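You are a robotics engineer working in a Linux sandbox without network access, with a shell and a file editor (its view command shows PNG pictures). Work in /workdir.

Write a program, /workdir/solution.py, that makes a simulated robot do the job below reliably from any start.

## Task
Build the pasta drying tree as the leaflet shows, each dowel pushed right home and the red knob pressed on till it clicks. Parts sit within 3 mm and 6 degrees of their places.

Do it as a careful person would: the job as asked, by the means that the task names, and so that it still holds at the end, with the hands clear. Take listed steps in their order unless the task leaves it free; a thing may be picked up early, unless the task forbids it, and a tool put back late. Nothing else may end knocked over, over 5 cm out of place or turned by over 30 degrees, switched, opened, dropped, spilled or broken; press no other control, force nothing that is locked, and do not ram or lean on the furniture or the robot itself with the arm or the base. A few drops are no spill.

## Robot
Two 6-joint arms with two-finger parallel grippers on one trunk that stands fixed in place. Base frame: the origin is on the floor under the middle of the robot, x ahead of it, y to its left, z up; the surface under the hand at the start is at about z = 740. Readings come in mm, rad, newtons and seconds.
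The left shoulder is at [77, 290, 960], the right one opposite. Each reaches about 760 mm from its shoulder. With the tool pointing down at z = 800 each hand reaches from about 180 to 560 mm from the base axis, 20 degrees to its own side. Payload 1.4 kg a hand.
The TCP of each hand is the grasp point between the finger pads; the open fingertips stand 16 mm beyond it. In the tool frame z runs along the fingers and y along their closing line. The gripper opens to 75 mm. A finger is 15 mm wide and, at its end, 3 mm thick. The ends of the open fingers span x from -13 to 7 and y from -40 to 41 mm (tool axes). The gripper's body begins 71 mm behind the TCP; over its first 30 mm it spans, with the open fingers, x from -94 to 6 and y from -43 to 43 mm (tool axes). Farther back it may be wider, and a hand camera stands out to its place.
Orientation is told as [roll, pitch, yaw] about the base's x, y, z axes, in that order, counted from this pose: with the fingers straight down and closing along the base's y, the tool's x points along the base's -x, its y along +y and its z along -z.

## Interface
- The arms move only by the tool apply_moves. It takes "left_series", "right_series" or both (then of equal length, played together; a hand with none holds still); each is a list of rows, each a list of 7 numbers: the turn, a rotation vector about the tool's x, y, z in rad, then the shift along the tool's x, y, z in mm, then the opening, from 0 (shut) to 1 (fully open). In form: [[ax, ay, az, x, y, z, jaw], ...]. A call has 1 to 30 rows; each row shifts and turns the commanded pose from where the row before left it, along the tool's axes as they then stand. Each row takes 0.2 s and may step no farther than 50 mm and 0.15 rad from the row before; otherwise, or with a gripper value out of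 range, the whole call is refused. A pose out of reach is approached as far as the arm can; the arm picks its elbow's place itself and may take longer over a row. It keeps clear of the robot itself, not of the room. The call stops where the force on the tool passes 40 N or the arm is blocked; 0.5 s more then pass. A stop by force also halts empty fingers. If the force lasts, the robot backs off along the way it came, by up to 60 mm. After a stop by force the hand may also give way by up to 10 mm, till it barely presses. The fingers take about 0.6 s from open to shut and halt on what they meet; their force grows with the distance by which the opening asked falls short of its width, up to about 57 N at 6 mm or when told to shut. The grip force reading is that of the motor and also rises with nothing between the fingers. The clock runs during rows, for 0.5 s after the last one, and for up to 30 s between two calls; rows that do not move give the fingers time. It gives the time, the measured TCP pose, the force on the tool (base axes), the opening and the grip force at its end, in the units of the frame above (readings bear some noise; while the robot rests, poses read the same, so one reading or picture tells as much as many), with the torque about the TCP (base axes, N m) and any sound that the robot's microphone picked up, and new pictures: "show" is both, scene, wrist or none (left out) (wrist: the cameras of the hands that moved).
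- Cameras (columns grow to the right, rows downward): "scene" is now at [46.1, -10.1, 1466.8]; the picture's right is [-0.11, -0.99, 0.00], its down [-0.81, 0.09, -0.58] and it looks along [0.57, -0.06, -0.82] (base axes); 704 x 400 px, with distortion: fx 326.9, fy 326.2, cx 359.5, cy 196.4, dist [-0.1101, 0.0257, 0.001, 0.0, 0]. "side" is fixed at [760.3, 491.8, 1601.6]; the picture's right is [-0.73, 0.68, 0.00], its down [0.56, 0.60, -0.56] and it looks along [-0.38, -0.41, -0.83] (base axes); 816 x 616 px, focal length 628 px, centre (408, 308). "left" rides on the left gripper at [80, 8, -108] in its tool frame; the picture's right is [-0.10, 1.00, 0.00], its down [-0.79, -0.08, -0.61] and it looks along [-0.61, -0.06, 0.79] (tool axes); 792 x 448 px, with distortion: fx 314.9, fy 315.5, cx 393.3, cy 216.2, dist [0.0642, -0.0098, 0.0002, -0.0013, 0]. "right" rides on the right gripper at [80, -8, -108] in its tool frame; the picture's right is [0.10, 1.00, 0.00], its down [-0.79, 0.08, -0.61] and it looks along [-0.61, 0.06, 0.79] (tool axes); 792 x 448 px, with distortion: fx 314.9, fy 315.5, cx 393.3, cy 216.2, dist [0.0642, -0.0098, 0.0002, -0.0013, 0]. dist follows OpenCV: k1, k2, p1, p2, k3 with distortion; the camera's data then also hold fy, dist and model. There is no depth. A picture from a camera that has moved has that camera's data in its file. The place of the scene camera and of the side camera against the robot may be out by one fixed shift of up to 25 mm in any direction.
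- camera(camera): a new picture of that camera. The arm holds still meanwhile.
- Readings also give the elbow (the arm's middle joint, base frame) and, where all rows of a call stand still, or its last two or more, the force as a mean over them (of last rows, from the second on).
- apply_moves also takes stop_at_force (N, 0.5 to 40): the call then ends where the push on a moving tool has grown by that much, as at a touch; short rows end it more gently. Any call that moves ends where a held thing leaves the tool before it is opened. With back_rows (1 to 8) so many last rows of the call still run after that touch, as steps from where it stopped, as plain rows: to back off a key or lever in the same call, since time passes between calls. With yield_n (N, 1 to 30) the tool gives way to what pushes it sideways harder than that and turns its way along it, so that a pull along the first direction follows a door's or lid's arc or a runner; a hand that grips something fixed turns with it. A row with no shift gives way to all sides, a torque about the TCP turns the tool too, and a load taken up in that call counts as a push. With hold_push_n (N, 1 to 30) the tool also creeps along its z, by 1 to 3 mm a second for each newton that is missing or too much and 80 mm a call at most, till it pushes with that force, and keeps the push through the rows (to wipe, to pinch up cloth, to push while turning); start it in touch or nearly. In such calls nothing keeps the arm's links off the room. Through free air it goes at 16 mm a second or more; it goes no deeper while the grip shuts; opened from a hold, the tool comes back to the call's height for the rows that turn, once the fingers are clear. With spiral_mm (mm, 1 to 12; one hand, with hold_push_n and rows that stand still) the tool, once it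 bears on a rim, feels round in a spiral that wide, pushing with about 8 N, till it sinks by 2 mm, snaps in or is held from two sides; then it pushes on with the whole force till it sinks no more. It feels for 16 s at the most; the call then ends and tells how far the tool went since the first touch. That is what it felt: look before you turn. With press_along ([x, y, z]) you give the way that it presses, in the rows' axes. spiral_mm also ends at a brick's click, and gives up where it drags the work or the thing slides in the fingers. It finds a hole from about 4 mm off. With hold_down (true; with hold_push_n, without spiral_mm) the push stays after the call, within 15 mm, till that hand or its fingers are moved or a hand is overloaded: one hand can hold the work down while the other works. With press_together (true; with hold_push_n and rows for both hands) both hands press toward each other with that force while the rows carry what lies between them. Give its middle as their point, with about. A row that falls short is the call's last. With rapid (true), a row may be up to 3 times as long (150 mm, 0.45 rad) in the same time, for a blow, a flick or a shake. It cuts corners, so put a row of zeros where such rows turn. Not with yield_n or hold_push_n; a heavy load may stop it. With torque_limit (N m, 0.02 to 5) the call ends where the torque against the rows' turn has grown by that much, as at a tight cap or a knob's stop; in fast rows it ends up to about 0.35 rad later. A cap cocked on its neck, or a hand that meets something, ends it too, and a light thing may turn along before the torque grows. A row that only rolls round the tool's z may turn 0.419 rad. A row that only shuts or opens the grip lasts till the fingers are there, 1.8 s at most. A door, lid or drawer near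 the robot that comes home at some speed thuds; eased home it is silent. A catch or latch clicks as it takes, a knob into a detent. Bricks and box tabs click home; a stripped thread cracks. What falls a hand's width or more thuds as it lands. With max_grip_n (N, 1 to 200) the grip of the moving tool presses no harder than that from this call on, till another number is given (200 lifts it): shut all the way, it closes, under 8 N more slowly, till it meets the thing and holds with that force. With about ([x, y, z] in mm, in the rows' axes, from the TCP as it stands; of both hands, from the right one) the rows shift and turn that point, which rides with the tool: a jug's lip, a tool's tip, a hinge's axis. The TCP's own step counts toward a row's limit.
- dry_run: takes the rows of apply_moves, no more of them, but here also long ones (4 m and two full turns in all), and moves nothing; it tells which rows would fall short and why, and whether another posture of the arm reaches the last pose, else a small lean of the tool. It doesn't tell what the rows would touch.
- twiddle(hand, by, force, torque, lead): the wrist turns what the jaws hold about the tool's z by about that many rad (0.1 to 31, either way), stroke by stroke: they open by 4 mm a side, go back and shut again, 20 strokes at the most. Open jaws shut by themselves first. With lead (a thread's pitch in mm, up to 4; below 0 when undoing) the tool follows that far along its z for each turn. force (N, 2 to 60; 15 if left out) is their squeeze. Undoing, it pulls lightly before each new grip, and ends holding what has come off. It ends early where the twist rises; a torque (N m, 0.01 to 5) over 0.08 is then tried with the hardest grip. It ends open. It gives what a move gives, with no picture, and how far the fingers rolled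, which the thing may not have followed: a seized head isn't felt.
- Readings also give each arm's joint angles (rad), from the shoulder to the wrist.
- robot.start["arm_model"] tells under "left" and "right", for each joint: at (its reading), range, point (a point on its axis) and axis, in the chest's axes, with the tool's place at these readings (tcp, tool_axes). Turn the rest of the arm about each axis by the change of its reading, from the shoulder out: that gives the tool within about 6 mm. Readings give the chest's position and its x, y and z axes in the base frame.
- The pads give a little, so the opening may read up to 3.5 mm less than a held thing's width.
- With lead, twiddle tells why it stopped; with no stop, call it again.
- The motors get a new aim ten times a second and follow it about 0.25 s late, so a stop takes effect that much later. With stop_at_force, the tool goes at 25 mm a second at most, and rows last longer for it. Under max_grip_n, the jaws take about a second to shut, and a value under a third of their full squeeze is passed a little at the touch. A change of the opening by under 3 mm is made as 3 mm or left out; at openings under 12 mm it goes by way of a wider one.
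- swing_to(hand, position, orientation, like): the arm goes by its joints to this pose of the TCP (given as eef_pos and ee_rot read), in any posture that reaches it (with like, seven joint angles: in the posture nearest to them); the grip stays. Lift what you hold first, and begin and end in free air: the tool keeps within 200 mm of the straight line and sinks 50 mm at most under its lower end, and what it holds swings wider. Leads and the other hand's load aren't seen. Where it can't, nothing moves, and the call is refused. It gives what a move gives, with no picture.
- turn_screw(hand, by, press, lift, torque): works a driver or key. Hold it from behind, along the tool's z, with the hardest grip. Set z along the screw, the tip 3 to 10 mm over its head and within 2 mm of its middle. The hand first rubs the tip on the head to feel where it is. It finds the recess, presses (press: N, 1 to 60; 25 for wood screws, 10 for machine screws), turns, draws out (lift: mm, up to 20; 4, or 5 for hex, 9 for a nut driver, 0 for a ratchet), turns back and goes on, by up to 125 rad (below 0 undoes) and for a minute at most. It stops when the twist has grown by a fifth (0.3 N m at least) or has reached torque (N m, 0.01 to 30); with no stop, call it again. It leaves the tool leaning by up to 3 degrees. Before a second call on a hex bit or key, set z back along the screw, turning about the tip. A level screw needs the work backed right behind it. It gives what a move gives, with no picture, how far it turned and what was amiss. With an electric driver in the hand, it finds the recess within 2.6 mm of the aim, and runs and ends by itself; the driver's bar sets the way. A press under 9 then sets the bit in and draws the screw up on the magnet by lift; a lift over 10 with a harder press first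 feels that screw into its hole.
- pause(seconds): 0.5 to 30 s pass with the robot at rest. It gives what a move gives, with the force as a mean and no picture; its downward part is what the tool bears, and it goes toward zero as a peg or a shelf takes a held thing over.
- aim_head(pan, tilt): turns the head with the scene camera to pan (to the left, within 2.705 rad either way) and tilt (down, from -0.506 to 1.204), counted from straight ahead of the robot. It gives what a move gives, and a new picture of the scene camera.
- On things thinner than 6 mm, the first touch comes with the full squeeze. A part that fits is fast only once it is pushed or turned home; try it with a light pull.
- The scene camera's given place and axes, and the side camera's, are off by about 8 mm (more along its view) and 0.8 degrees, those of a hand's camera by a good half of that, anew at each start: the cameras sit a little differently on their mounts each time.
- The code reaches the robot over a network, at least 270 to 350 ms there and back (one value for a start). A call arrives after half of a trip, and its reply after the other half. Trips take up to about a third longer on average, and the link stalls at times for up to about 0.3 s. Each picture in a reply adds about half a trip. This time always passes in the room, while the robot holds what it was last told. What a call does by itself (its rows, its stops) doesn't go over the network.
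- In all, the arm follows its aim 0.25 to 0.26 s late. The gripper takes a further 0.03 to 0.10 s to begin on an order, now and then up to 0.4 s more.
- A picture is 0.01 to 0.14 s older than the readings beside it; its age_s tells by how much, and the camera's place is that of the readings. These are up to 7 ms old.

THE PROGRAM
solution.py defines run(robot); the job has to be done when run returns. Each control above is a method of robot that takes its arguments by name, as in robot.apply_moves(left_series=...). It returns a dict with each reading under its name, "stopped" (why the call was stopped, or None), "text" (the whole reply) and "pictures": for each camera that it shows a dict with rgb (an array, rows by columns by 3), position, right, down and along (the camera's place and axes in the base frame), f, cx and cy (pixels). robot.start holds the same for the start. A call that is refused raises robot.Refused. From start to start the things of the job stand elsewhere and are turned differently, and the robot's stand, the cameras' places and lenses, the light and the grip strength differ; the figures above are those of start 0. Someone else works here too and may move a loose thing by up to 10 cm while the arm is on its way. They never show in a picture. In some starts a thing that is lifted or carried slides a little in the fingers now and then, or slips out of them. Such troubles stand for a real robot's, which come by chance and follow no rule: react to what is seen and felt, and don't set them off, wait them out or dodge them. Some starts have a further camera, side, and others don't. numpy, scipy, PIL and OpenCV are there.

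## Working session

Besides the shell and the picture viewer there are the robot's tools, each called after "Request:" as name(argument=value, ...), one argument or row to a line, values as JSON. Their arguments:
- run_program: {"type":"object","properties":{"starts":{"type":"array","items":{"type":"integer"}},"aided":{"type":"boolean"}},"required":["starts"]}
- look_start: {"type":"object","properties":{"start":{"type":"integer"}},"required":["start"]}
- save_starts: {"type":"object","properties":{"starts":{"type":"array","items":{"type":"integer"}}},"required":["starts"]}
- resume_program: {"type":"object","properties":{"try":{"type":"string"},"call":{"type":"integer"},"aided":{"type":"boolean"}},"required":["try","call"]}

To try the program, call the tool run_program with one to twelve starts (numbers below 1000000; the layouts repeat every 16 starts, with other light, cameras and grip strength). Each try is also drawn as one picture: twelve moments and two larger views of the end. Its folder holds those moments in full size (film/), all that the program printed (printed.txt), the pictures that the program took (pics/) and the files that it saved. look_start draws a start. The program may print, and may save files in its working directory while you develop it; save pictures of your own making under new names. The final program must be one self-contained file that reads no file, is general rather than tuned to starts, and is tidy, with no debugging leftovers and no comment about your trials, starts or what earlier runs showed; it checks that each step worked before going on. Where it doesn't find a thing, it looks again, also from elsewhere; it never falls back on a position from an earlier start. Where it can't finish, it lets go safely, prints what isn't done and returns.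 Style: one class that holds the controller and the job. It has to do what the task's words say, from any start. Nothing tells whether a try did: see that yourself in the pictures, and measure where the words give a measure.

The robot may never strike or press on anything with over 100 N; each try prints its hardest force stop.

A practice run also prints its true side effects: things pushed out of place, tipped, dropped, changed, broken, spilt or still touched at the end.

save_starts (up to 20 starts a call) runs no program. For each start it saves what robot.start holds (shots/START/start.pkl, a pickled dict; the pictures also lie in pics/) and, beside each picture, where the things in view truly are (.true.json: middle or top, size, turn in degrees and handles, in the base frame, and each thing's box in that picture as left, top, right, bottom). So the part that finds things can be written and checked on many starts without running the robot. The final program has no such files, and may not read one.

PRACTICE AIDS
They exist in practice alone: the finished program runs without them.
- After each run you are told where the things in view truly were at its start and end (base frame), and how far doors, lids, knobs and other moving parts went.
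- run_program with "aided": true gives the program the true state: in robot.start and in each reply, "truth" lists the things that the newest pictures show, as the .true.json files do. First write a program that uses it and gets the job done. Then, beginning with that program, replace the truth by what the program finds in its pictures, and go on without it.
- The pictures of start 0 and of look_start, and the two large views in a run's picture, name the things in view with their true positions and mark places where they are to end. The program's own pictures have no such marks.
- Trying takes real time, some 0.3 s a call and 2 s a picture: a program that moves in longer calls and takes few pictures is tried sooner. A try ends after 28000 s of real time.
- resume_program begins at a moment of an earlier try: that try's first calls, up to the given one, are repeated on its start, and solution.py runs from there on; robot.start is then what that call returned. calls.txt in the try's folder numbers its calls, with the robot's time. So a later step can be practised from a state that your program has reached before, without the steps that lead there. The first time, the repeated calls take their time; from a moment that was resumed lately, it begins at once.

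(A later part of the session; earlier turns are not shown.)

```bash
cd /workdir/dev; cat src/70_steps.py src/75_carry.py
```

```text
    # ------------------------------------------------------------------------------------------ getting ready

    def get_ready(self):
        """Parks the hands, measures where their cameras sit, and finds the table."""
        for hand in HANDS:
            views = [view_of(hand, self.robot.start['pictures'][hand])]
            self.travel(hand, joints_at(hand, shift(z=20) @ glide(self.pose(f'{hand} hand'), PARK[hand], [0.5])[0]))
            views.append(self.photo(hand))
            self.park(hand)
            self.find_mount(hand, views + [self.photo(hand)])
        self.find_table(self.overview(0.0))
        self.survey()

    def overview(self, pan):
        view = view_of('scene', self.robot.aim_head(pan=pan, tilt=1.0)['pictures']['scene'])
        self.values['neck'] = view.given
        return view

    def survey(self):
        """Looks over the table till every part is found: from the head, then from the hands. What is nowhere else is on its seat."""
        for hand in HANDS:
            self.park(hand)
        for pan in (0.0, -0.35, 0.35):
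            view = self.overview(pan)
            self.doubt(self.see([view]), self.loose())
            self.pick_out(view)
            if not self.missing():
                break
        if pan:
            self.overview(0.0)
        for hand, point in LOOKOUTS:
            if self.missing() and hand not in self.taken and self.watch(hand, np.array(point), 380, 0.3, KINDS):
                view = self.photo(hand)
                self.see([view])
                self.pick_out(view)
                self.park(hand)
        self.lost -= set(filter(self.on_seat, self.lost))

    def glance(self):
        """Looks whether a loose part has been moved meanwhile, and if so, where to."""
        self.doubt(self.see([self.photo('scene')]), self.loose())
        if self.missing():
            self.survey()

    def free_hands(self):
        return [hand for hand in HANDS if hand not in self.taken]

    def inspect(self, name):
        """Takes a close look at a thing with a hand's camera."""
        middle = carry(self.pose(name), KINDS[name].middle)
        for hand in sorted(self.free_hands(), key=lambda hand: length(middle - SHOULDER[hand])):
            if length(self.pose(f'{OTHER[hand]} hand')[:3, 3] - middle) < 350:
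                self.park(OTHER[hand])
            if self.watch(hand, middle + 0.5 * (middle[2] - TABLE) * Z, 240, 0.45, self.riders(name)):
                view = self.photo(hand)
                self.jog(name, 4, 2)
                seen = self.see([view])
                if name in (*POSTS, *self.dropped) and seen.get(name, 0) > FOUND:
                    self.find_turn(name, view)
                    self.bed(name)
                    seen = self.see([view], [name])
                if name in seen and not self.unseen([name], seen):
                    self.unchecked.discard(name)
                    return
        self.lost.add(name)
        self.refuted.append((name, self.pose(name)))
        raise RuntimeError(f'the {KINDS[name].label} is not where it was')

    def make_sure(self, name):
        """Sees to it that the place of a thing is known from close by."""
        if name not in self.things():
            self.survey()
        if name not in self.things():
            raise RuntimeError(f'the {KINDS[name].label} is nowhere to be seen')
        if name in self.unchecked:
            self.inspect(name)

    def unseen(self, names, seen):
        """Those of the named things that did not show. The parts of the tree are judged as one."""
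        tree = {name: seen[name] for name in ('foot', *self.placed) if name in seen}
        return [name for name in names if (np.mean([*tree.values()]) if name in tree else seen.get(name, 1)) <= FOUND]

    def follow(self, names, *cameras):
        """Looks, allowing for the named things' having slid a little. Gives those of them that are not to be found."""
        views = [self.photo(camera) for camera in cameras]
        carried = [name for name in names if self.parents[name] not in (None, *KINDS) and self.riders(name) == [name]]
        seen = self.see(views, [part for part in self.parts() if part not in carried])
        for name in [name for name in names if seen.get(name, 1) <= FOUND]:
            root = [node for node in self.lineage(name) if node in KINDS][-1]
            if self.on_seat(name):
                self.loosen(name, spread((0.3, 0.3, 8), 2))
            if self.parents[root] is None:
                self.jog(root, 10, 6)
            else:
                self.loosen(root, spread(6, 7))
            before, again = self.pose(root), self.see(views, self.riders(root))
            jump = length((self.pose(root) - before)[:3, 3])
            seen.update({part: support - max(0.2, jump / 60) for part, support in again.items()})
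        seen.update({name: self.refit(name, views) for name in carried})
        return self.unseen(names, seen)

    def confirm(self, names, *cameras):
        """Looks, and gives up the step unless the named things are where they were thought to be."""
        missing = self.follow(names, *cameras)
        self.lost.update(name for name in missing if self.parents[name] is None or self.on_seat(name))
        if missing:
            raise RuntimeError(f'the {KINDS[missing[0]].label} is not where it was')

    # ------------------------------------------------------------------------------------------ planning

    def ease(self, hand, holds, opening, layout, away, touch=()):
        """The cost of each of these poses for a hand that comes along its fingers, and can go by the vector away."""
        joints = self.posture(hand, np.array([holds, holds @ shift(z=-STAND_OFF), frame(away) @ holds]))
        costs, reached = np.full(holds.shape[:-2], np.inf), leeway(joints).min(0) > 0.02
        if reached.any():
            room = self.room(hand, joints[:2, reached], opening, layout, touch=touch).min(0)
            costs[reached] = np.where(room > 1, strain(joints[:, reached]).mean(0) + np.clip(10 - room, 0, None) / 10, np.inf)
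        for bad in self.bad_holds:
            costs += 2 * (np.abs((holds - bad) * (60, 60, 60, 1)).max((-1, -2)) < 8)
        return costs

    def plan(self, name, goals, costs=0.0, away=LIFT * Z, hands=HANDS, grips=None, pose=None):
        """The best hand and grip for taking a thing to one of the goals, or None. costs are added by goal and grip."""
        grips, twins, plans = grips or GRIPS[name], KINDS[name].twins, []
        pose = self.pose(name) if pose is None else pose
        for hand in [hand for hand in self.free_hands() if hand in hands]:
            taking = self.ease(hand, (pose @ twins)[:, None] @ grips.poses, grips.opening, {**self.layout(), name: pose}, LIFT * Z, [name])
            usable = np.isfinite(taking).any(0)
            if usable.any() and len(goals):
                putting = np.full((len(goals), len(usable)), np.inf)
                putting[:, usable] = self.ease(hand, goals[:, None] @ grips.poses[usable], grips.opening, self.layout(name), away)
                putting += costs
                totals = grips.costs + taking.min(0) + putting.min(0)
                best = np.argmin(totals)
                plans.append(Box(hand=hand, grip=grips.poses[best], width=grips.widths[best], weak=grips.weak[best], opening=grips.opening,
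                                 cost=totals[best], twin=twins[np.argmin(taking[:, best])], goal=np.argmin(putting[:, best])))
        return min((plan for plan in plans if np.isfinite(plan.cost)), key=lambda plan: plan.cost, default=None)

    def clearance(self, balls, layout):
        """How far sets of balls keep from the things of a layout and from the table's edge."""
        gaps = [gap_to_box(balls, pose @ centre, half) for name, pose in layout.items() for centre, half in KINDS[name].boxes]
        return np.min(gaps + [(self.inside_table(balls) - balls[..., 3]).min(-1) + 20, gap_to_box(balls, *ROBOT_PLATE)], 0)

    def free_places(self, name, stance):
        """Poses in which a thing can rest off the building site: first those that are handy and far from the table's edge."""
        x, y, turns = mesh(np.arange(230, 560, 30), np.arange(-500, 301, 30), np.arange(0, 360, 30) * DEGREE)
        poses = shift(x, y, TABLE) @ spin(Z, turns) @ shift(*-carry(stance, KINDS[name].middle)[:2]) @ stance
        balls = place_balls(poses, KINDS[name].balls)
        room = self.clearance(balls, self.layout(name))
        free = (room > 30) & ((length(balls[..., :2] - self.site) - balls[..., 3]).min(-1) > KEEP_OFF.get(name, SITE_RADIUS) + 10)
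        shoulder = SHOULDER[PUSHER if name in DOWELS else HOLDER]
        costs = (np.abs(length(np.c_[x, y] - shoulder[:2]) - 330) / 60 + np.clip(80 - room, 0, None) / 20
                 + np.clip(170 - self.inside_table(np.c_[x, y]), 0, None) / 35 + length(np.c_[x, y] - self.pose(name)[:2, 3]) / 300)
        return poses[[k for k in np.argsort(costs, kind='stable') if free[k]]]

    # ------------------------------------------------------------------------------------------ carrying

    def take_hold(self, name, plan):
        """Closes a hand on a thing, looking at it on the way in."""
        hand = plan.hand
        self.park(OTHER[hand])
        self.relabel(name, plan.twin)
        self.jaw[hand] = plan.opening
        self.travel(hand, self.posture(hand, self.pose(name) @ plan.grip @ shift(z=-STAND_OFF)))
        self.confirm([name], hand)
        self.slide(hand, self.pose(name) @ plan.grip @ shift(z=-22))
        self.confirm([name], hand)
        self.bad_holds.append(self.pose(name) @ plan.grip)
        self.nudge(hand, self.pose(name) @ plan.grip, 1.2)
        if length(self.miss(f'{hand} hand', name, plan.grip)[:3]) > 6:
            raise RuntimeError(f'the hand does not get to the {KINDS[name].label}')
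        self.taken[hand] = Box(name=name, plan=plan, origin=self.pose(name), join=None)
        self.set_jaws(hand, 0.0)
        if not self.holds(hand):
            raise RuntimeError(f'the fingers missed the {KINDS[name].label}')
        self.bad_holds.pop()

    def holds(self, hand):
        width = self.taken[hand].plan.width
        return width - 5 < self.gap[hand] < width + 3

    def check_load(self, hand, *cameras):
        """Makes sure that a thing is still in the fingers, and measures how it lies in them."""
        name = self.taken[hand].name
        if not self.holds(hand):
            raise RuntimeError(f'the {KINDS[name].label} has slipped out')
        self.loosen(name, spread(1.5, 1.5))
        self.confirm([name], *cameras)

    def can_put(self, hand, poses):
        """At which of these poses the hand can leave the thing that it holds, as that now lies in the fingers."""
        held = self.taken[hand]
        joints = self.posture(hand, self.holding(hand, poses))
        return self.room(hand, joints, held.plan.opening, self.layout(held.name)) > 0

    def check_grip(self, hand, pose):
        """Gives up the step if a thing has slid so far in the fingers that it cannot be put at this pose."""
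        held = self.taken[hand]
        slid = twist_of(self.values[held.name] @ held.plan.grip)
        if length(slid * (1, 1, 1, 50, 50, 50)) > 6 and not self.can_put(hand, pose):
            raise RuntimeError(f'the {KINDS[held.name].label} has slid too far in the fingers')

    def pick_up(self, name, plan):
        self.take_hold(name, plan)
        self.hang(name, f'{plan.hand} hand')
        self.nudge(plan.hand, shift(z=LIFT) @ self.pose(f'{plan.hand} hand'), 5.0)
        self.check_load(plan.hand, plan.hand)

    def let_go(self, hand):
        """Opens the fingers and draws them back."""
        self.set_jaws(hand, self.taken.pop(hand).plan.opening)
        back = self.pose(f'{hand} hand') @ shift(z=-STAND_OFF)
        if leeway(self.posture(hand, back)) > -0.04:
            self.slide(hand, back, 20)
        self.trim[hand] = np.zeros(6)

    def holding(self, hand, pose):
        """The pose of a hand at which the thing that it holds has this pose."""
        return pose @ inverse(self.values[self.taken[hand].name])

    def ground(self, name, pose):
        """Tells the filter that a thing now rests on the table, as it would at this pose."""
        self.uproot(name, None)
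        self.loosen(name, spread(2, 2))
        self.rest(name, pose, 0.05)

    def set_down(self, hand, pose):
        """Puts a held thing down. One that has slid too far for that is righted by its touching down."""
        held = self.taken[hand]
        self.travel(hand, self.posture(hand, shift(z=LIFT) @ pose @ held.plan.grip))
        self.loosen(held.name, spread(1.5, 1.5))
        self.follow([held.name], hand)
        goal = self.holding(hand, pose) if self.can_put(hand, pose) else pose @ held.plan.grip
        self.nudge(hand, shift(z=6) @ goal, 1.5)
        self.slide(hand, shift(z=-3) @ goal, 5)
        self.follow([held.name], hand)
        self.ground(held.name, pose)
        self.let_go(hand)
        self.confirm([held.name], hand)

    def is_handy(self, name, pose):
        """Whether a part that lay at this pose could be taken from there to where it belongs."""
        goals = shift(*self.site, TABLE + HEIGHTS[name]) @ SPINS if name in HEIGHTS else pose[None]
        hands = [PUSHER] if name in DOWELS else [HOLDER] if name == 'knob' else HANDS
        return self.plan(name, goals, hands=hands, pose=pose) is not None

    def ways_aside(self, name, stance):
        """Yields plans for moving a thing to a free place, each with that place; those to a handy place come first."""
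        others = []
        for goals in np.array_split(self.free_places(name, stance)[:480], 40):
            plan = self.plan(name, goals)
            if plan:
                others.append((plan, goals[plan.goal]))
                goals = goals[[self.is_handy(name, goal) for goal in goals]]
                plan = self.plan(name, goals)
            if plan:
                yield plan, goals[plan.goal]
        yield from others

    def put_aside(self, name):
        """Moves a thing to a free place. A fallen post or knob is stood up, or else turned so that it can be."""
        self.make_sure(name)
        now, stances = self.pose(name), [shift(z=5) @ LAID if name in DOWELS else frame()]
        if name in POSTS and not stands(now):
            stances.append(TOPPLED[0] @ spin(Z, wrapped(heading(now[2, :2]), np.pi / 4) - heading(now[2, :2])))
        if name == 'knob' and not stands(now):
            stances.append(ROLLED)
        for stance in stances:
            for plan, place in self.ways_aside(name, stance):
                self.pick_up(name, plan)
                return self.set_down(plan.hand, place)
        self.tow(name)

    def hooks(self, hand, name, end):
        """The best way for a fingertip to get behind one end of a bar and draw it towards the site: its cost and poses."""
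        pose, (centre, half) = self.pose(name), KINDS[name].boxes[0]
        outward = end * pose[:3, np.argmax(half)]
        far = np.cross(Z, outward) * np.sign(np.cross(Z, outward) @ (pose[:3, 3] - (*BEST_SITE, TABLE)))
        corner = carry(pose, centre[:3, 3]) + half.max() * outward + np.median(half) * far
        insets, sides, yaws, pitches, rolls = mesh((-4, 0, 6, 15), (-1, 1), *(np.arange(*span) * DEGREE for span in (
            (-42, 43, 7), (-40, 81, 5), (-75, 76, 15))))
        holds = (frame(corner + 16 * far - np.outer(insets, outward)) @ hand_down(pitches, heading(corner - SHOULDER[hand]) + yaws)
                 @ spin(Z, rolls) @ shift(-2, sides * (FULL_GAP / 2 + 1), -13))
        moves = np.array([14 * outward + LIFT * Z, 14 * outward, 0 * Z, -30 * far - 22 * outward, -130 * far - 50 * outward])
        reached = np.flatnonzero(leeway(self.posture(hand, frame(moves[:2, None]) @ holds)).min(0) > 0.03)
        reached = reached[self.room(hand, self.posture(hand, holds[reached]), FULL_GAP, {name: pose}) > 0]
        ways = frame(moves[:, None]) @ holds[reached]
        joints = self.posture(hand, ways)
        room = self.room(hand, joints, FULL_GAP, self.layout(name)).min(0)
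        costs = np.where(room > 4, strain(joints).mean(0) + np.clip(10 - room, 0, None) / 4 - insets[reached] / 5, np.inf)
        return (costs.min(), hand, inverse(pose) @ ways[:, np.argmin(costs)]) if len(costs) else (np.inf, hand, None)

    def tow(self, name):
        """Draws a bar or a fallen post that no hand can grip towards the site, with a fingertip hooked behind one of its ends."""
        ways = [self.hooks(hand, name, end) for hand in self.free_hands() for end in (-1, 1)
                if name in BARS or name in POSTS and not stands(self.pose(name))]
        cost, hand, way = min(ways, key=lambda entry: entry[0], default=(np.inf, None, None))
        if not np.isfinite(cost):
            raise RuntimeError(f'no hand reaches the {KINDS[name].label}')
        self.park(OTHER[hand])
        self.jaw[hand] = FULL_GAP
        self.travel(hand, self.posture(hand, self.pose(name) @ way[0]))
        self.confirm([name], hand)
        self.nudge(hand, self.pose(name) @ way[1], 1.5)
        self.confirm([name], hand)
        way = self.pose(name) @ way
        self.lost.add(name)
        for pose in (*way[2:], shift(z=LIFT) @ way[-1]):
            self.slide(hand, pose, 8)

    def fetch(self, name, goals, **options):
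        """Picks a thing up with a grip that suits one of the goals; if need be it is first laid down more handily."""
        for _ in range(5):
            self.make_sure(name)
            plan = self.plan(name, goals, **options)
            if plan:
                self.pick_up(name, plan)
                return plan
            self.put_aside(name)
        raise RuntimeError(f'there is no grip on the {KINDS[name].label}')
```

```bash
cd /workdir/dev; cat src/80_join.py src/85_job.py src/90_run.py; cat build.sh rs.sh
```

```text
    # ------------------------------------------------------------------------------------------ joining

    def miss(self, name, base, place):
        """How a part lies off a place on its base, along and about the axes of that place."""
        return twist_of(inverse(self.pose(base) @ place) @ self.pose(name))

    def is_home(self, name, base):
        """The knob is home once it has clicked, and any other part once it is seen to be."""
        miss = self.miss(name, base, self.seats[name])
        deep = self.snapped and miss[2] < 5 if name == 'knob' else miss[2] < 2.2
        return deep and length(miss[:2]) < 2.5 and length(miss[3:5]) < 4 * DEGREE

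    def line_up(self, hand, name, base, place, tolerance):
        """Steers a held part to a place on its base, by what both hands' cameras see.

        Every try has the same run-up, so that the joints' friction repeats itself and can be trimmed away.
        """
        ends = self.posture(hand, self.holding(hand, self.pose(base) @ place @ shift(z=(0, 10))))
        run_up = np.copysign(np.maximum(np.abs(ends[1] - ends[0]), 0.016), ends[1] - ends[0])
        for attempt in range(7):
            self.check_grip(hand, self.pose(base) @ self.seats[name])
            goal = self.posture(hand, self.holding(hand, self.pose(base) @ place))
            start = goal + self.trim[hand] - JOINT_FRICTION * np.sign(run_up) + run_up
            self.send({hand: np.vstack([self.paced(hand, start[None], 15), start - np.outer((0, 0.5, 1), run_up)])})
            self.trim[hand] = self.trim[hand] + np.clip(goal - self.joints[hand], -0.03, 0.03) / (attempt + 1.2)
            self.loosen(name, spread(0.2, 0.1))
            self.confirm([name, base], *HANDS)
            if length(self.miss(name, base, place) * (1, 1, 0.15, 20, 20, 20)) < tolerance * (1 + attempt / 10):
                break

    def feel(self, name, base):
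        """Looks at a part that is being pushed, when it and its base may have given way. Gives how far it is from home."""
        if self.parents['foot'] is None:
            self.jog('foot', 0.5, 0.3)
        self.rattle()
        for hand in self.taken:
            self.loosen(f'{hand} hand', spread(1.5, 0.7))
            self.loosen(self.taken[hand].name, spread(0.5, 0.5))
        self.confirm([name, base], *HANDS)
        return self.miss(name, base, self.seats[name])[2]

    def pusher(self, hand, name, join):
        """Gives a function that pushes a held part in, as from some height. A hand that holds the base pushes back."""
        rest = self.pose(join.base)
        home, holds = rest @ self.seats[name], {each: self.holding(each, frame()) for each in self.taken}

        def push(force, height, bias=0.0):
            postures = {each: self.posture(each, rest @ hold) for each, hold in holds.items()}
            postures[hand] = self.posture(hand, home @ shift(z=height) @ holds[hand]) + bias
            self.lean(postures, home[:3, 3], {each: (-force if each == hand else force) * home[:3, 2] for each in holds})

        return push

    def enter(self, hand, name, join):
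        """Gets the end of a held part into its joint, with a light push under which the chamfers guide it.

        If it stops on the rim all the same, it backs off and aims a little aside.
        """
        seat = self.seats[name]
        for aside in ((0, 0), (0, 0), (0.8, 0), (-0.8, 0), (0, 0.8), (0, -0.8)):
            self.line_up(hand, name, join.base, shift(z=join.high) @ seat @ shift(*aside, join.depth + 6), join.play)
            push, axis = self.pusher(hand, name, join), (self.pose(join.base) @ seat)[:3, 2]
            self.advance(hand, (join.depth - 4 - self.miss(name, join.base, seat)[2]) * axis)
            push(LIGHT_PUSH, join.depth - 4)
            if self.feel(name, join.base) < join.depth - 3.5:
                return
            push(0.0, join.depth + 12)
        raise RuntimeError(f'the {KINDS[name].label} does not go in')

    def lodge(self, name, join, left):
        """Takes a part to sit in its joint, so far from home. The shallower it sits, the more it may droop."""
        droop = 1.5 + max(left, 0) / 6
        self.put(name, join.base, self.seats[name] @ shift(z=max(left - 1, 0)), spread((0.4, 0.4, 3), (droop, droop, 2)))

    def press(self, hand, name, join):
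        """Pushes a part home with a growing force, keeping it in line."""
        seat, push, hold = self.seats[name], self.pusher(hand, name, join), self.holding(hand, frame())
        left, force, bias = self.miss(name, join.base, seat)[2], 0.4 * join.firm, np.zeros(6)
        try:
            while force <= STRONGEST_PUSH and not (self.snapped if name == 'knob' else left <= 1.0 + (force > join.firm + 5)):
                push(force, max(left - 14, -3), bias)
                before, left = left, self.feel(name, join.base)
                in_line = self.posture(hand, self.pose(join.base) @ seat @ shift(z=left) @ hold)
                bias += 0.6 * np.clip(in_line - self.joints[hand], -0.05, 0.05)
                force += 0.0 if before - left > 5 else 3.0
        finally:
            self.lodge(name, join, left)
        push(min(STRONGEST_PUSH, max(join.firm, force + 3)), -2, bias)

    def regrip(self, name, join, costs, hands):
        """Takes hold again of a part that is on its seat but not home."""
        twins = inverse(self.seats[name]) @ join.seats
        alike = np.abs(twins[:, None] - KINDS[name].twins).max((2, 3)).min(1, keepdims=True) < 1e-6
        plan = self.plan(name, self.pose(name) @ twins, np.where(alike, costs, np.inf), np.zeros(3), hands)
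        if plan is None:
            raise RuntimeError(f'there is no grip on the {KINDS[name].label}')
        plan.twin, self.seats[name] = twins[plan.goal], join.seats[plan.goal]
        self.take_hold(name, plan)
        self.hang(name, f'{plan.hand} hand')
        return plan.hand

    def bring(self, name, join, costs, hands):
        """Fetches a part and holds it before its joint."""
        seats, away = self.pose(join.base) @ join.seats, shift(z=join.depth + 35)
        plan = self.fetch(name, seats, costs=costs, away=away[2, 3] * seats[0, :3, 2], hands=hands)
        self.seats[name], self.snapped = join.seats[plan.goal], False
        self.travel(plan.hand, self.posture(plan.hand, self.holding(plan.hand, self.pose(join.base) @ self.seats[name] @ away)))
        return plan.hand

    def mount(self, name, join, costs=0.0, hands=HANDS):
        """Puts a part on its base, pushes it home, and looks whether it is. A weak grip only serves to get it in."""
        base = join.base
        for _ in range(3):
            fresh = not self.on_seat(name)
            hand = (self.bring if fresh else self.regrip)(name, join, costs, hands)
            self.taken[hand].join, weak = join, fresh and self.taken[hand].plan.weak
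            if OTHER[hand] not in self.taken:
                self.watch(OTHER[hand], carry(self.pose(base) @ self.seats[name], join.depth * Z), 190, 0.7, [name, base], join.depth + 45)
            self.check_load(hand, *HANDS)
            if self.miss(name, base, self.seats[name])[2] > join.depth:
                self.enter(hand, name, join)
            if weak:
                self.lodge(name, join, self.miss(name, base, self.seats[name])[2])
            else:
                self.press(hand, name, join)
            self.relax()
            self.let_go(hand)
            self.feel(name, base)
            if not weak and self.is_home(name, base):
                self.placed[name] = join
                return
        raise RuntimeError(f'the {KINDS[name].label} is not home')

    # ------------------------------------------------------------------------------------------ the dowels

    def turn_tree(self, hole):
        """Turns the tree on its site, stroke by stroke, till a hole faces the pushing hand, and holds the post behind it."""
        for _ in range(10):
            now = self.pose('drilled')
            turn = wrapped(PUSH_HEADING - heading((now @ MOUTHS[hole])[:3, 2]))
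            back = self.site - now[:2, 3]
            faces = abs(turn) < 9 * DEGREE and length(back) < 30
            stroke = 0.0 if faces or length(back) > 50 else np.clip(1.05 * turn, -52 * DEGREE, 52 * DEGREE)
            goal = shift(*unit(back) * min(length(back), 8 if length(back) < 25 else 45)) @ now @ spin(Z, stroke)
            if HOLDER not in self.taken:
                plan = self.plan('drilled', goal[None], away=np.zeros(3), hands=[HOLDER], grips=steadying_grips([hole] if faces else range(8)))
                if plan is None:
                    raise RuntimeError('there is no grip on the tree')
                self.take_hold('drilled', plan)
                self.uproot('drilled', f'{HOLDER} hand')
                self.rattle()
                self.check_load(HOLDER, HOLDER)
                if faces:
                    return
            self.slide(HOLDER, self.holding(HOLDER, goal))
            self.relax()
            self.release_tree()
        raise RuntimeError('the tree does not turn')

    def release_tree(self):
        self.rattle()
        now = self.pose('foot')
        self.ground('foot', shift(*now[:2, 3], TABLE) @ spin(Z, heading(now[:3, 0])))
        self.let_go(HOLDER)
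        self.confirm(['drilled'], HOLDER)

    def pushing_costs(self, seats, grips):
        """For each seat and grip: how far the pusher's joints give, and how much the two arms' aims would clash."""
        joints = self.posture(PUSHER, seats[:, None] @ grips.poses)
        costs, reached = np.full(joints.shape[:-1], np.inf), leeway(joints) > 0
        joints, point, force = joints[reached], seats[0, :3, 3], STRONGEST_PUSH * seats[0, :3, 2]
        leads = {PUSHER: self.lead(PUSHER, joints, point, -force), HOLDER: self.lead(HOLDER, self.joints[HOLDER], point, force)}
        gaps = [gap_to_balls(hand_balls(arm_at(PUSHER, joints + share * leads[PUSHER]).tool, grips.opening * (share == 0)),
                             hand_balls(arm_at(HOLDER, self.joints[HOLDER] + share * leads[HOLDER]).tool, self.gap[HOLDER]))
                for share in np.linspace(0, 1, 9)]
        costs[reached] = (6 * np.abs(leads[PUSHER]).max(-1) + np.clip(-5 - np.min(gaps, 0), 0, None) / 6 + np.clip(25 - gaps[0], 0, None) / 6
                          + 10 * np.clip(-0.1 - leeway(joints + leads[PUSHER]), 0, None))
        return costs

    def choose_dowel(self, seats, costs):
        """A loose dowel that the pushing hand can take: one that has fallen, or else the nearest."""
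        spare = sorted((name for name in self.loose() if name in DOWELS),
                       key=lambda name: (name not in self.dropped, length(carry(self.pose(name), DOWEL.middle) - SHOULDER[PUSHER])))
        if not spare:
            raise RuntimeError('no dowel is to be seen')
        return next((name for name in spare if self.plan(name, seats, costs, np.zeros(3), [PUSHER])), spare[0])

    def add_dowel(self, hole):
        if HOLDER not in self.taken:
            self.make_sure('foot')
            self.clear_site()
        self.turn_tree(hole)
        join = DOWEL_JOINS[hole]
        seats = self.pose('drilled') @ join.seats
        costs = self.pushing_costs(seats, GRIPS[DOWELS[0]])
        self.mount(next(filter(self.on_seat, DOWELS), None) or self.choose_dowel(seats, costs), join, costs, [PUSHER])

    # ------------------------------------------------------------------------------------------ the steps

    def choose_site(self):
        """Picks where the tree is to stand: handy for both arms, clear of the fixed things, with few parts in the way."""
        self.make_sure('foot')
        sites = np.column_stack(mesh(np.arange(360, 451, 10), np.arange(-140, 11, 10))).astype(float)
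        middles = np.array([[[*site, TABLE, 0]] for site in sites])
        layout = self.layout()
        fixed = {name: pose for name, pose in layout.items() if name in ('rack', 'leaflet', *DOWELS)}
        costs = length((sites - BEST_SITE) / (30, 45)) ** 2 + np.clip(SITE_RADIUS - self.clearance(middles, fixed), 0, None) / 3
        for name, distance in KEEP_OFF.items():
            costs += 0.4 * (length(sites - layout[name][:2, 3]) < distance)
        self.site = sites[np.argmin(costs)]

    def clear_site(self, *but):
        """Moves the loose parts that are in the tree's way, or that would be out of reach once it stands."""
        for name in [name for name in self.loose() if name not in BARS + but]:
            pose = self.pose(name)
            if name in DOWELS and name not in self.dropped and pose[2, 3] > TABLE + RACK_HEIGHT - 5:
                continue
            distance = length(carry(pose, KINDS[name].balls[:, :3])[:, :2] - self.site).min()
            if distance < KEEP_OFF.get(name, SITE_RADIUS) or not self.is_handy(name, pose):
                self.put_aside(name)

    def lay_foot(self):
        """Clears the site and lays the foot bar on it."""
        for name in ('cross', *POSTS, 'knob'):
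            if name not in self.things():
                self.make_sure(name)
        self.choose_site()
        self.clear_site()
        turns = np.arange(0, 360, 10) * DEGREE
        goals = shift(*self.site, TABLE) @ spin(Z, turns)
        if self.clearance(place_balls(goals, FOOT.balls), self.layout('foot')).max() < 20:
            self.put_aside('cross')
        room = self.clearance(place_balls(goals, FOOT.balls), self.layout('foot'))
        costs = np.where(room > 15, np.clip(50 - room, 0, None) / 25 + 0.5 * np.cos(turns - PUSH_HEADING) ** 2, np.inf)
        plan = self.fetch('foot', goals, costs=costs[:, None])
        self.set_down(plan.hand, goals[plan.goal])

    def add_part(self, name):
        if HOLDER in self.taken:
            self.release_tree()
        self.glance()
        self.make_sure('foot')
        if name == 'cross' and name in self.loose() and length(self.pose('foot')[:2, 3] - self.site) > 25:
            self.lay_foot()
        self.clear_site(name)
        costs = 0.0
        if name == 'drilled':
            holes = self.pose('plain') @ JOINS[name].seats @ MOUTHS[0]
            costs = 0.3 * np.abs(wrapped(heading(holes[:, :3, 2]) - PUSH_HEADING))[:, None]
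        self.mount(name, JOINS[name], costs)

    def steps(self):
        steps = [('finding the parts', self.get_ready), ('the foot bar', self.lay_foot)]
        steps += [(f'the {KINDS[name].label}', partial(self.add_part, name)) for name in ('cross', *POSTS)]
        steps += [(f'dowel {hole + 1}', partial(self.add_dowel, hole)) for hole in range(8)]
        return steps + [('the knob', partial(self.add_part, 'knob'))]

    def give_back(self, hand):
        """Lets go of a thing where that is safe: on the table, in its joint, or back where it was taken from."""
        name, join = self.taken[hand].name, self.taken[hand].join
        miss = self.miss(name, join.base, self.seats[name]) if join else np.full(6, np.inf)
        entered = join.depth - miss[2] if length(miss[:2]) < 6 else -np.inf
        if not self.holds(hand):
            self.dropped.add(name)
        if self.parents[name] != f'{hand} hand':
            self.let_go(hand)
        elif self.riders(name) != [name]:
            self.release_tree()
        elif join and (entered > 11 or not self.holds(hand)):
            self.lodge(name, join, join.depth - (entered if self.holds(hand) else 7))
            self.let_go(hand)
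            self.lost.update(self.follow([name], *HANDS))
        elif not self.holds(hand):
            self.hang(name, None)
            self.lost.add(name)
            self.let_go(hand)
        else:
            if entered > -30:
                self.taken[hand].join = None
                self.advance(hand, (entered + 35) * (self.pose(join.base) @ self.seats[name])[:3, 2])
            self.set_down(hand, self.taken[hand].origin)

    def recover(self):
        """Frees both hands after a failed step, and looks anew where everything is."""
        self.relax()
        for hand in (PUSHER, HOLDER):
            if hand in self.taken:
                self.give_back(hand)
            self.withdraw(hand)
        self.unchecked.update(self.loose())
        self.survey()
        for name in self.dropped.intersection(self.loose()):
            self.inspect(name)

    def attempt(self, label, step):
        for tried in range(TRIES):
            try:
                if tried:
                    self.recover()
                step()
                return True
            except Exception as trouble:
                print(f'Trouble with {label}: {trouble}')
        return False

    def finish(self):
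        """Leaves the hands empty and clear of the work."""
        if self.taken:
            self.recover()
        for hand in HANDS:
            self.park(hand)

    def run(self):
        steps = self.steps()
        for number, (label, step) in enumerate(steps):
            if not self.attempt(label, step):
                print('Not done: ' + ', '.join(label for label, _ in steps[number:]) + '.')
                break
        self.attempt('clearing the hands', self.finish)


def run(robot):
    Job(robot).run()
#!/bin/bash
# build.sh [debug]
cd /workdir/dev
cat src/[1-8]*.py > main.py
if [ "$1" = debug ]; then (cat main.py; grep -v '^exec(open' debug.py; cat script.py) > ../solution.py; else cat main.py src/9*.py > ../solution.py; fi
#!/bin/bash
# rs.sh RUN CALL LABEL : build for resuming; without arguments a whole run
cd /workdir/dev; cp ${S:-script_run}.py script.py
[ -n "$1" ] && sed -i "s|^RESUME = None|RESUME = ('$1/state_$(printf %04d $2).pkl', '$3')|" script.py
./build.sh debug
```

```bash
cd /workdir; ls runs; cat dev/debug.py; cat dev/script_drop2.py; cat dev/replay.py dev/off.py dev/multi.py
```

```text
037_start15
037_start17
037_start19
037_start23
037_start24
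037_start25
037_start27
037_start29
037_start3
037_start31
037_start34
037_start4
039_start100
039_start101
039_start102
039_start103
039_start104
039_start105
039_start106
039_start107
039_start108
039_start109
039_start110
039_start111
040_start0
040_start1
040_start10
040_start11
040_start111
040_start12
040_start13
040_start2
040_start5
040_start6
040_start7
040_start8
041_start0
041_start1
041_start10
041_start11
041_start12
041_start13
041_start2
041_start3
041_start4
041_start5
041_start7
041_start8

import pickle, time, traceback, resource
np.set_printoptions(precision=2, suppress=True, linewidth=200)
TRUE = {'pegged foot bar': 'foot', 'cross bar': 'cross', 'plain post': 'plain', 'drilled post': 'drilled', 'top knob': 'knob'}


class Spy:
    def __init__(s, robot, job):
        s.robot, s.job, s.start, s.calls, s.Refused, s.pics = robot, job, robot.start, 0, robot.Refused, []
        s.truth, s.clock = robot.start.get('truth'), 0

    def __getattr__(s, name):
        def call(**k):
            r = getattr(s.robot, name)(**k)
            s.calls += 1
            s.clock = r.get('clock', s.clock)
            if r.get('truth'):
                s.truth = r['truth']
            for cam, p in r.get('pictures', {}).items():
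                s.pics.append((s.calls, cam))
                if False:
                    pickle.dump(dict(picture=p, truth=r.get('truth'), state=s.job.state()), open(f'pic_{s.job.base + s.calls:04d}_{cam}.pkl', 'wb'))
            if r.get('stopped') or any(w in r.get('text', '').lower() for w in ('sound', 'click', 'thud', 'heard', 'short')):
                s.job.note('TEXT', [l for l in r['text'].split('\n') if not l.startswith(('left_', 'right_', 'chest', 'head', 'clock', 'left joints', 'right joints'))])
            return r
        return call


class Debug(Job):
    def __init__(s, robot, path=None):
        s.file, s.base = open('notes.txt', 'w'), 0
        if path:
            s.robot = Spy(robot, s); s.restore('/workdir/runs/' + path)
        else:
            super().__init__(Spy(robot, s))

    def state(s):
        return {k: v for k, v in s.__dict__.items() if k not in ('robot', 'file', 'recover', 'steps')}

    def checkpoint(s, tag):
        if not hasattr(s, 'aim'): return
        state = s.state(); state['base'] = s.base + s.robot.calls
        pickle.dump(state, open(f'state_{state["base"]:04d}.pkl', 'wb'))
        s.note('CHECKPOINT', tag)

    def restore(s, path):
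        s.__dict__.update(pickle.load(open(path, 'rb')))

    def note(s, *a):
        print(f'[{s.base + s.robot.calls} {s.robot.clock:.0f}s]', *a, file=s.file, flush=True)

    def support(s, name, sights):
        v = s.sup[name] = super().support(name, sights)
        return v

    def see(s, views, names=None):
        t = time.time(); s.sup = {}
        n = s.base + s.robot.calls; s.count = s.count + 1 if s.__dict__.get('seen_at') == n else 1; s.seen_at = n
        packed = [{**vars(v), 'tone': None, 'image': cv2.imencode('.png', np.clip(v.image + 0.5, 0, 255).astype(np.uint8), [16, 1])[1]} for v in views]
        pickle.dump(dict(state=s.state(), views=packed, names=names, truth=s.robot.truth), open(f'see_{n:04d}_{s.count}.pkl', 'wb'))
        seen = super().see(views, names)
        s.note('see', ''.join(v.camera[0] for v in views), ' '.join(f'{n.replace("dowel ", "d")}={100*v:.0f}' for n, v in sorted(s.sup.items())),
               'MISSED' * any(v <= FOUND for v in seen.values()), *[n.replace('dowel ', 'd') for n in seen if seen[n] <= FOUND], f'{time.time() - t:.1f}s')
        return seen

    def follow(s, names, *cameras):
        s.asked = names; before = {n: s.values[n] for n in names}
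        missing = super().follow(names, *cameras); s.asked = None
        for n in names:
            d = twist_of(inverse(before[n]) @ s.values[n])
            if length(d * (1, 1, 1, 80, 80, 0)) > 5 and s.parents[n]:
                s.note('SLID', n, d[:3].round(1), np.degrees(d[3:]).round(1), f'{s.sup.get(n, -1):.2f}')
        return missing

    def refit(s, name, views):
        s.merits = []; t = time.time(); v = super().refit(name, views)
        s.note('refit', name, f'{v:.2f} merit', ' '.join(f'{100*m:.0f}' for m in s.merits), f'{time.time() - t:.1f}s')
        return v

    def merit(s, sights):
        s.merits.append(Job.merit(sights)); return s.merits[-1]

    def tow(s, name):
        s.note('TOW', name); super().tow(name); s.note('true', [t for t in s.robot.truth or [] if TRUE.get(t['name']) == name])

    def miss(s, name, base, place):
        m = super().miss(name, base, place)
        if name in DOWELS:
            R = (s.pose(base) @ place)[:3, :3]; U = np.c_[Z, np.cross(R[:, 2], Z), R[:, 2]].T @ R
        else:
            U = np.eye(3)
        text = f'miss {name} {(U @ m[:3]).round(1)} {np.degrees(U @ m[3:]).round(1)}'
        if text != s.__dict__.get('said'):
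            s.note(text); s.said = text
        return m

    def attempt(s, label, step):
        s.note('STEP', label); s.checkpoint(label); t = time.time()
        def traced(f):
            def g():
                try:
                    f()
                except Exception as e:
                    s.fails = s.__dict__.get('fails', 0) + 1
                    s.note('FAIL', label, repr(e), ' < '.join(f'{x.name}:{x.lineno}' for x in traceback.extract_tb(e.__traceback__)[:0:-1][:7]))
                    s.checkpoint('failed')
                    if s.fails > MAXFAIL or not isinstance(e, RuntimeError):
                        raise SystemExit
                    raise
            return g
        s.recover = traced(lambda: Job.recover(s))
        ok = super().attempt(label, traced(step))
        del s.recover
        s.note('DONE', label, ok, f'{time.time() - t:.0f}s real', f'{time.process_time():.0f}s cpu', f'{resource.getrusage(0).ru_maxrss // 1024}MB')
        return ok

    def take_hold(s, name, plan):
        g = plan.grip
        d = f'p{np.degrees(np.arcsin(-g[2,2])):.0f}@{g[2,3]:.0f}' if name in DOWELS else f'p{np.degrees(np.arccos(-g[2,2])):.0f} {g[:3,3].round()}'
        s.note('GRIP', name, plan.hand, d, f'cost {plan.cost:.1f}')
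        super().take_hold(name, plan)
        s.note('gap', s.gap[plan.hand])

    def lean(s, postures, point, forces):
        super().lean(postures, point, forces)
        if any(length(f) for f in forces.values()):
            s.note('lean', ' '.join(f'{h} {length(f):.0f} felt {s.force[h] @ unit(f + 1e-9):.0f} err {np.abs(s.aim[h] - s.joints[h]).max():.2f}' for h, f in forces.items()))

    def feel(s, name, base):
        z = super().feel(name, base)
        s.note('true', s.depth(name, base))
        return z

    def depth(s, name, base):
        T = s.robot.truth or []
        post = [t for t in T if t['name'] == 'drilled post']
        if name in DOWELS and post:
            mine = carry(s.pose(name), DOWEL.middle)
            d = min((t for t in T if t['name'] == 'dowel'), key=lambda t: length(t['centre'] - mine), default=None)
            return d and f"r {length((np.array(d['centre']) - post[0]['centre'])[:2]):.1f} tilt {d['tilt']} post {post[0]['centre']} {post[0]['tilt']}"
        return s.true(name, base)

    def true(s, name, base='foot'):
        T = {TRUE.get(t['name']): t for t in s.robot.truth or []}
        if name in T and base in T:
            return f"{np.array(T[name]['centre']) - T[base]['centre']} z{T[name]['foot_top_z']} yaw{T[name]['yaw'] - T[base]['yaw']} tilt{T[name]['tilt']}"

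    def errors(s):
        out = []
        for t in s.robot.truth or []:
            name = TRUE.get(t['name'])
            if name in s.things():
                P = s.pose(name); c = carry(P, np.array([0, 0, t['size'][2] / 2]))
                out.append(f"{name} {c - t['centre']} {wrapped(np.degrees(heading(P[:3, 0])) - t['yaw'], 360 if name == 'drilled' else 180):.1f} tilt{t['tilt']}")
        s.note('errors', ' | '.join(out))


exec(open('/workdir/dev/script.py').read())
MAXFAIL = 12
RESUME = None
DROPS = ('knob', 'cross', 'foot')
LAST = 'dowel 2'


class Dropper(Debug):
    def travel(s, hand, goal):
        name = s.taken[hand].name.split()[0] if hand in s.taken else None
        done = s.__dict__.setdefault('drops', [])
        if name in DROPS and name not in done:
            done.append(name)
            share = np.random.default_rng(int(abs(s.joints[hand][0]) * 1e6)).uniform(0.1, 0.8)
            corners = [s.joints[hand], *s.route(hand, goal)]
            way = s.paced(hand, s.aims(hand, np.linspace(corners[0], corners[1], 30)[1:]), 38)[:26]
            k, real = int(share * len(way)), s.robot.robot
            class Open:
                def apply_moves(_, **series):
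                    for row in series[f'{hand}_series'][k:]:
                        row[6] = min(1, (s.gap[hand] + 10) / 75)
                    return real.apply_moves(**series)
            s.robot.robot = Open()
            try:
                s.send({hand: way[:k + 3]})
            finally:
                s.robot.robot = real
            s.set_jaws(hand, 0.0)
            s.note('DROP', name, s.pose(f'{hand} hand')[:3, 3].round(), s.gap[hand])
            raise RuntimeError('test drop')
        super().travel(hand, goal)

    def inspect(s, name):
        super().inspect(name)
        if name in s.dropped:
            s.note('INSPECTED', name, carry(s.pose(name), KINDS[name].middle).round(), s.pose(name)[:3, 2].round(2), f'{np.degrees(heading(s.pose(name)[:3, 2])):.0f}',
                   [(t['centre'], t['yaw'], t['tilt']) for t in s.robot.truth or [] if TRUE.get(t['name']) == name])

    def shake(s):
        if 'knob' not in s.__dict__.get('drops', []):
            s.choose_site()
            s.put_aside('knob')

    def survey(s):
        super().survey()
        s.note('LYING', [(t['name'], t['centre'], t['yaw'], t['tilt']) for t in s.robot.truth or []
                         if t['name'] != 'dowel' and t['tilt'] > 5 or t['name'] == 'dowel' and abs(t['centre'][2] - 761) > 1.5],
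               [(n, carry(s.pose(n), KINDS[n].middle).round(), s.pose(n)[:3, 2].round(2)) for n in s.loose() if n in s.dropped], s.missing())


def run(robot):
    j = Dropper(robot, RESUME and RESUME[0])
    steps = j.steps(); labels = [l for l, _ in steps]
    steps = steps[:1] + [('shake', j.shake)] + steps[1:5] + steps[-1:]; labels = [l for l, _ in steps]
    if RESUME:
        label = RESUME[1].lstrip('!'); j.fails = 0
        steps = steps[labels.index(label):]
        if RESUME[1][0] == '!':
            steps = [('recover', lambda: Job.recover(j))] + steps
    j.steps = lambda: steps
    try:
        j.run()
    except SystemExit:
        pass
"""replay.py RUN CALL[_k] ... : redoes a look with the present code and draws it to /tmp/m.png"""
import sys,glob,time
from off import *
class Re(Job):
    def fit(s,sights):
        super().fit(sights)
        for x in sights:
            if len(x.picks): x.hits=(x.trust/(1+(x.errors/2)**4)).max(1)>0.25
    def support(s,name,sights):
        v=s.sup[name]=super().support(name,sights); s.first.setdefault(name,[Box(view=x.view,pixels=x.line.pixels,hits=x.hits) for x in sights]); s.final[name]=[Box(view=x.view,pixels=x.line.pixels,hits=x.hits) for x in sights]; return v
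def unpack(v):
    v=Box(**v); v.image=cv2.imdecode(v.image,1).astype(np.float32)
    red,_,blue=np.moveaxis(np.log(v.image+15),-1,0); v.tone=red-blue+0.5*np.minimum(blue,4.3); return v
def get(run,call):
    call=str(call); n,k=(call.split('_')+['1'])[:2]
    d=pickle.load(open(glob.glob(f'/workdir/runs/{run}/see_{int(n):04d}_{k}.pkl')[0],'rb'))
    j=Re.__new__(Re); j.__dict__.update(d['state']); j.sup={}; j.drawn=[]; j.first={}; j.final={}
    return j,[unpack(v) for v in d['views']],d['names'],d['truth']
def draw(j,views,z=2):
    out=[]
    for view in views:
        im=cv2.resize(np.clip(view.image,0,255).astype(np.uint8),None,fx=z,fy=z,interpolation=cv2.INTER_CUBIC)
        for xs in j.final.values():
            for x in xs:
                if x.view is view:
                    for p,hit in zip(x.pixels,x.hits):
                        cv2.circle(im,tuple(int(v) for v in np.round(((p+0.5)*z-0.5)*16)),14,(0,255,0) if hit else (255,0,255),-1,cv2.LINE_AA,4)
        out.append(im if view.camera=='scene' else im[::-1,::-1])
    return out
def show(ims,cols=2,width=1740):
    w=width//cols; h=int(w*448/792); W=np.zeros((h*((len(ims)+cols-1)//cols),w*cols,3),np.uint8)
    for k,im in enumerate(ims): W[h*(k//cols):h*(k//cols+1),w*(k%cols):w*(k%cols+1)]=cv2.resize(np.ascontiguousarray(im),(w,h),interpolation=cv2.INTER_AREA)
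    cv2.imwrite('/tmp/m.png',W[...,::-1])
def misses(j):
    return ' | '.join(f"{n} {j.miss(n,(JOINS[n].base if n in JOINS else 'drilled'),j.seats[n])[:3].round(1)}" for n in j.seats if n in j.things())
if __name__=='__main__':
    ims=[]
    for call in sys.argv[2:]:
        j,views,names,truth=get(sys.argv[1],call); t=time.time()
        seen=j.see(views,names)
        print(call,f'{time.time()-t:.1f}s',' '.join(f'{n.replace("dowel ","d")}={100*v:.0f}' for n,v in sorted(j.sup.items())))
        ims+=draw(j,views)
    show(ims,2 if len(ims)>1 else 1,1740 if len(ims)>1 else 1400)
from main import *
import pickle
np.set_printoptions(precision=2,suppress=True,linewidth=200)
def load(path):
    j=Job.__new__(Job); j.__dict__.update(pickle.load(open('/workdir/runs/'+path,'rb'))); return j
"""multi.py RUN:CALL ... : like replay, over several runs"""
from replay import *
ims=[]
for a in sys.argv[1:]:
    run,call=a.split(':'); j,views,names,truth=get(run,call)
    seen=j.see(views,names)
    print(a,' '.join(f'{n.replace("dowel ","d")}={100*v:.0f}' for n,v in sorted(j.sup.items())))
    ims+=draw(j,views)
show(ims,2 if len(ims)>1 else 1,1740 if len(ims)>1 else 1400)
```

```bash
cd /workdir/runs; d=$(ls -d 041*start4); cat $d/printed.txt | tail -30; grep -nE "FAIL|GRIP|DROP|LYING|INSPECTED|TEXT" $d/notes.txt | cut -c1-260 | tail -40
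```

```text
Trouble with shake: test drop
Trouble with the foot bar: test drop
Trouble with the cross bar: test drop
Trouble with the cross bar: the cross bar is not where it was
Trouble with the cross bar: the robot cut a move short
Trouble with the cross bar: the robot cut a move short
Trouble with the cross bar: the robot cut a move short
Trouble with the cross bar: the robot cut a move short
Not done: the cross bar, the plain post, the drilled post, the knob.
Trouble with clearing the hands: the robot cut a move short
Trouble with clearing the hands: the robot cut a move short
Trouble with clearing the hands: the robot cut a move short
36:[34 77s] LYING [] [('knob', array([ 280., -261.,  760.]), array([ 0., -0.,  1.]))] []
39:[37 83s] INSPECTED knob [ 279. -261.  760.] [ 0. -0.  1.] -27 [([299.0, -256.0, 758.0], -11.0, 0)]
46:[41 93s] GRIP plain right p16 [-1.  0. 68.] cost 0.3
58:[61 128s] GRIP knob right p5 [-0.  0. 26.] cost 0.3
71:[80 165s] GRIP foot right p38 [ 0.  3. 50.] cost 1.4
78:[95 190s] DROP foot [582. -90. 860.] 0.0
79:[95 190s] FAIL the foot bar RuntimeError('test drop') travel:2131 < set_down:1534 < lay_foot:1861
83:[100 203s] LYING [] [('foot', array([606., -55., 755.]), array([-0., -0.,  1.])), ('knob', array([ 414., -410.,  760.]), array([ 0., -0.,  1.]))] []
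86:[102 208s] INSPECTED knob [ 415. -410.  760.] [ 0. -0.  1.] -43 [([437.0, -406.0, 758.0], -41.0, 0)]
89:[104 214s] INSPECTED foot [611. -52. 755.] [-0. -0.  1.] -98 [([628.0, -50.0, 768.0], 94.0, 0)]
90:[104 214s] GRIP foot right p38 [ 0.  3. 50.] cost 1.4
113:[145 303s] LYING [] [('foot', array([409., -69., 755.]), array([0., 0., 1.])), ('knob', array([ 411., -422.,  760.]), array([ 0., -0.,  1.]))] []
115:[147 311s] GRIP cross right p10 [-0. 59. 23.] cost 2.4
122:[161 341s] DROP cross [294. -23. 844.] 0.0
123:[161 341s] FAIL the cross bar RuntimeError('test drop') travel:2131 < bring:1732 < mount:1740 < add_part:1875
127:[166 353s] LYING [] [('foot', array([411., -70., 755.]), array([-0.,  0.,  1.])), ('cross', array([269.,  32., 755.]), array([-0.,  0.,  1.])), ('knob', array([ 412., -422.,  760.]), array([ 0., -0.,  1.]))] []
130:[168 358s] INSPECTED knob [ 412. -422.  760.] [ 0. -0.  1.] -38 [([437.0, -406.0, 758.0], -41.0, 0)]
133:[170 365s] INSPECTED cross [263.  36. 755.] [ 0. -0.  1.] -19 [([278.0, 42.0, 755.0], 142.0, 0)]
136:[174 378s] INSPECTED foot [417. -75. 755.] [-0.  0.  1.] 100 [([429.0, -60.0, 768.0], 130.0, 0)]
140:[177 388s] LYING [] [('foot', array([417., -76., 755.]), array([-0.,  0.,  1.])), ('cross', array([269.,  32., 755.]), array([-0.,  0.,  1.])), ('knob', array([ 411., -423.,  760.]), array([ 0., -0.,  1.]))] []
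143:[179 395s] INSPECTED cross [269.  32. 755.] [ 0. -0.  1.] -69 [([278.0, 42.0, 755.0], 142.0, 0)]
144:[179 395s] GRIP cross right p10 [-0. 59. 23.] cost 2.3
153:[197 434s] FAIL the cross bar RuntimeError('the cross bar is not where it was') confirm:1411 < check_load:1492 < mount:1744 < add_part:1875
156:[200 446s] TEXT ['right hand out of reach, approached as far as the arm can: row 5 (row 5: the arm would meet the other arm; short by 13.0 mm and 0.035 rad)']
157:[200 446s] FAIL the cross bar RuntimeError('the robot cut a move short') send:1196 < travel:1219 < travel:2132 < set_down:1534 < give_back:1906 < recover:1913 < <lambda>:2056
159:[202 449s] TEXT ['left hand out of reach, approached as far as the arm can: row 1 (row 1: the arm would meet the other arm; short by 4.0 mm and 0.0 rad)']
160:[202 449s] FAIL the cross bar RuntimeError('the robot cut a move short') send:1196 < slide:1226 < withdraw:1282 < recover:1914 < <lambda>:2056
163:[204 453s] TEXT ['right hand out of reach, approached as far as the arm can: row 2 (row 2: the arm would meet the other arm; short by 4.0 mm and 0.017 rad)']
164:[204 453s] FAIL the cross bar RuntimeError('the robot cut a move short') send:1196 < travel:1219 < travel:2132 < set_down:1534 < give_back:1906 < recover:1913 < <lambda>:2056
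166:[205 454s] TEXT ['right hand out of reach, approached as far as the arm can: row 3 (row 3: the arm would meet the other arm; short by 3.0 mm and 0.0 rad)']
167:[205 454s] FAIL the cross bar RuntimeError('the robot cut a move short') send:1196 < lean:1259 < lean:2070 < relax:1264 < recover:1910 < <lambda>:2056
173:[208 459s] TEXT ['right hand out of reach, approached as far as the arm can: row 2 (row 2: the arm would meet the other arm; short by 35.0 mm and 0.07 rad)']
174:[208 459s] FAIL clearing the hands RuntimeError('the robot cut a move short') send:1196 < travel:1219 < travel:2132 < set_down:1534 < give_back:1906 < recover:1913 < <lambda>:2056
176:[208 459s] FAIL clearing the hands RuntimeError('the robot cut a move short') send:1196 < travel:1219 < travel:2132 < set_down:1534 < give_back:1906 < recover:1913 < <lambda>:2056
179:[211 465s] TEXT ['right hand out of reach, approached as far as the arm can: row 3 (row 3: the arm would meet the other arm; short by 15.0 mm and 0.035 rad)']
180:[211 465s] FAIL clearing the hands RuntimeError('the robot cut a move short') send:1196 < travel:1219 < travel:2132 < set_down:1534 < give_back:1906 < recover:1913 < <lambda>:2056
183:[213 469s] TEXT ['right hand out of reach, approached as far as the arm can: row 3 (row 3: the arm would meet the other arm; short by 14.0 mm and 0.035 rad)']
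184:[213 469s] FAIL clearing the hands RuntimeError('the robot cut a move short') send:1196 < travel:1219 < travel:2132 < set_down:1534 < give_back:1906 < recover:1913 < <lambda>:2056
187:[215 473s] TEXT ['right hand out of reach, approached as far as the arm can: row 3 (row 3: the arm would meet the other arm; short by 15.0 mm and 0.035 rad)']
188:[215 473s] FAIL clearing the hands RuntimeError('the robot cut a move short') send:1196 < travel:1219 < travel:2132 < set_down:1534 < give_back:1906 < recover:1913 < <lambda>:2056
```

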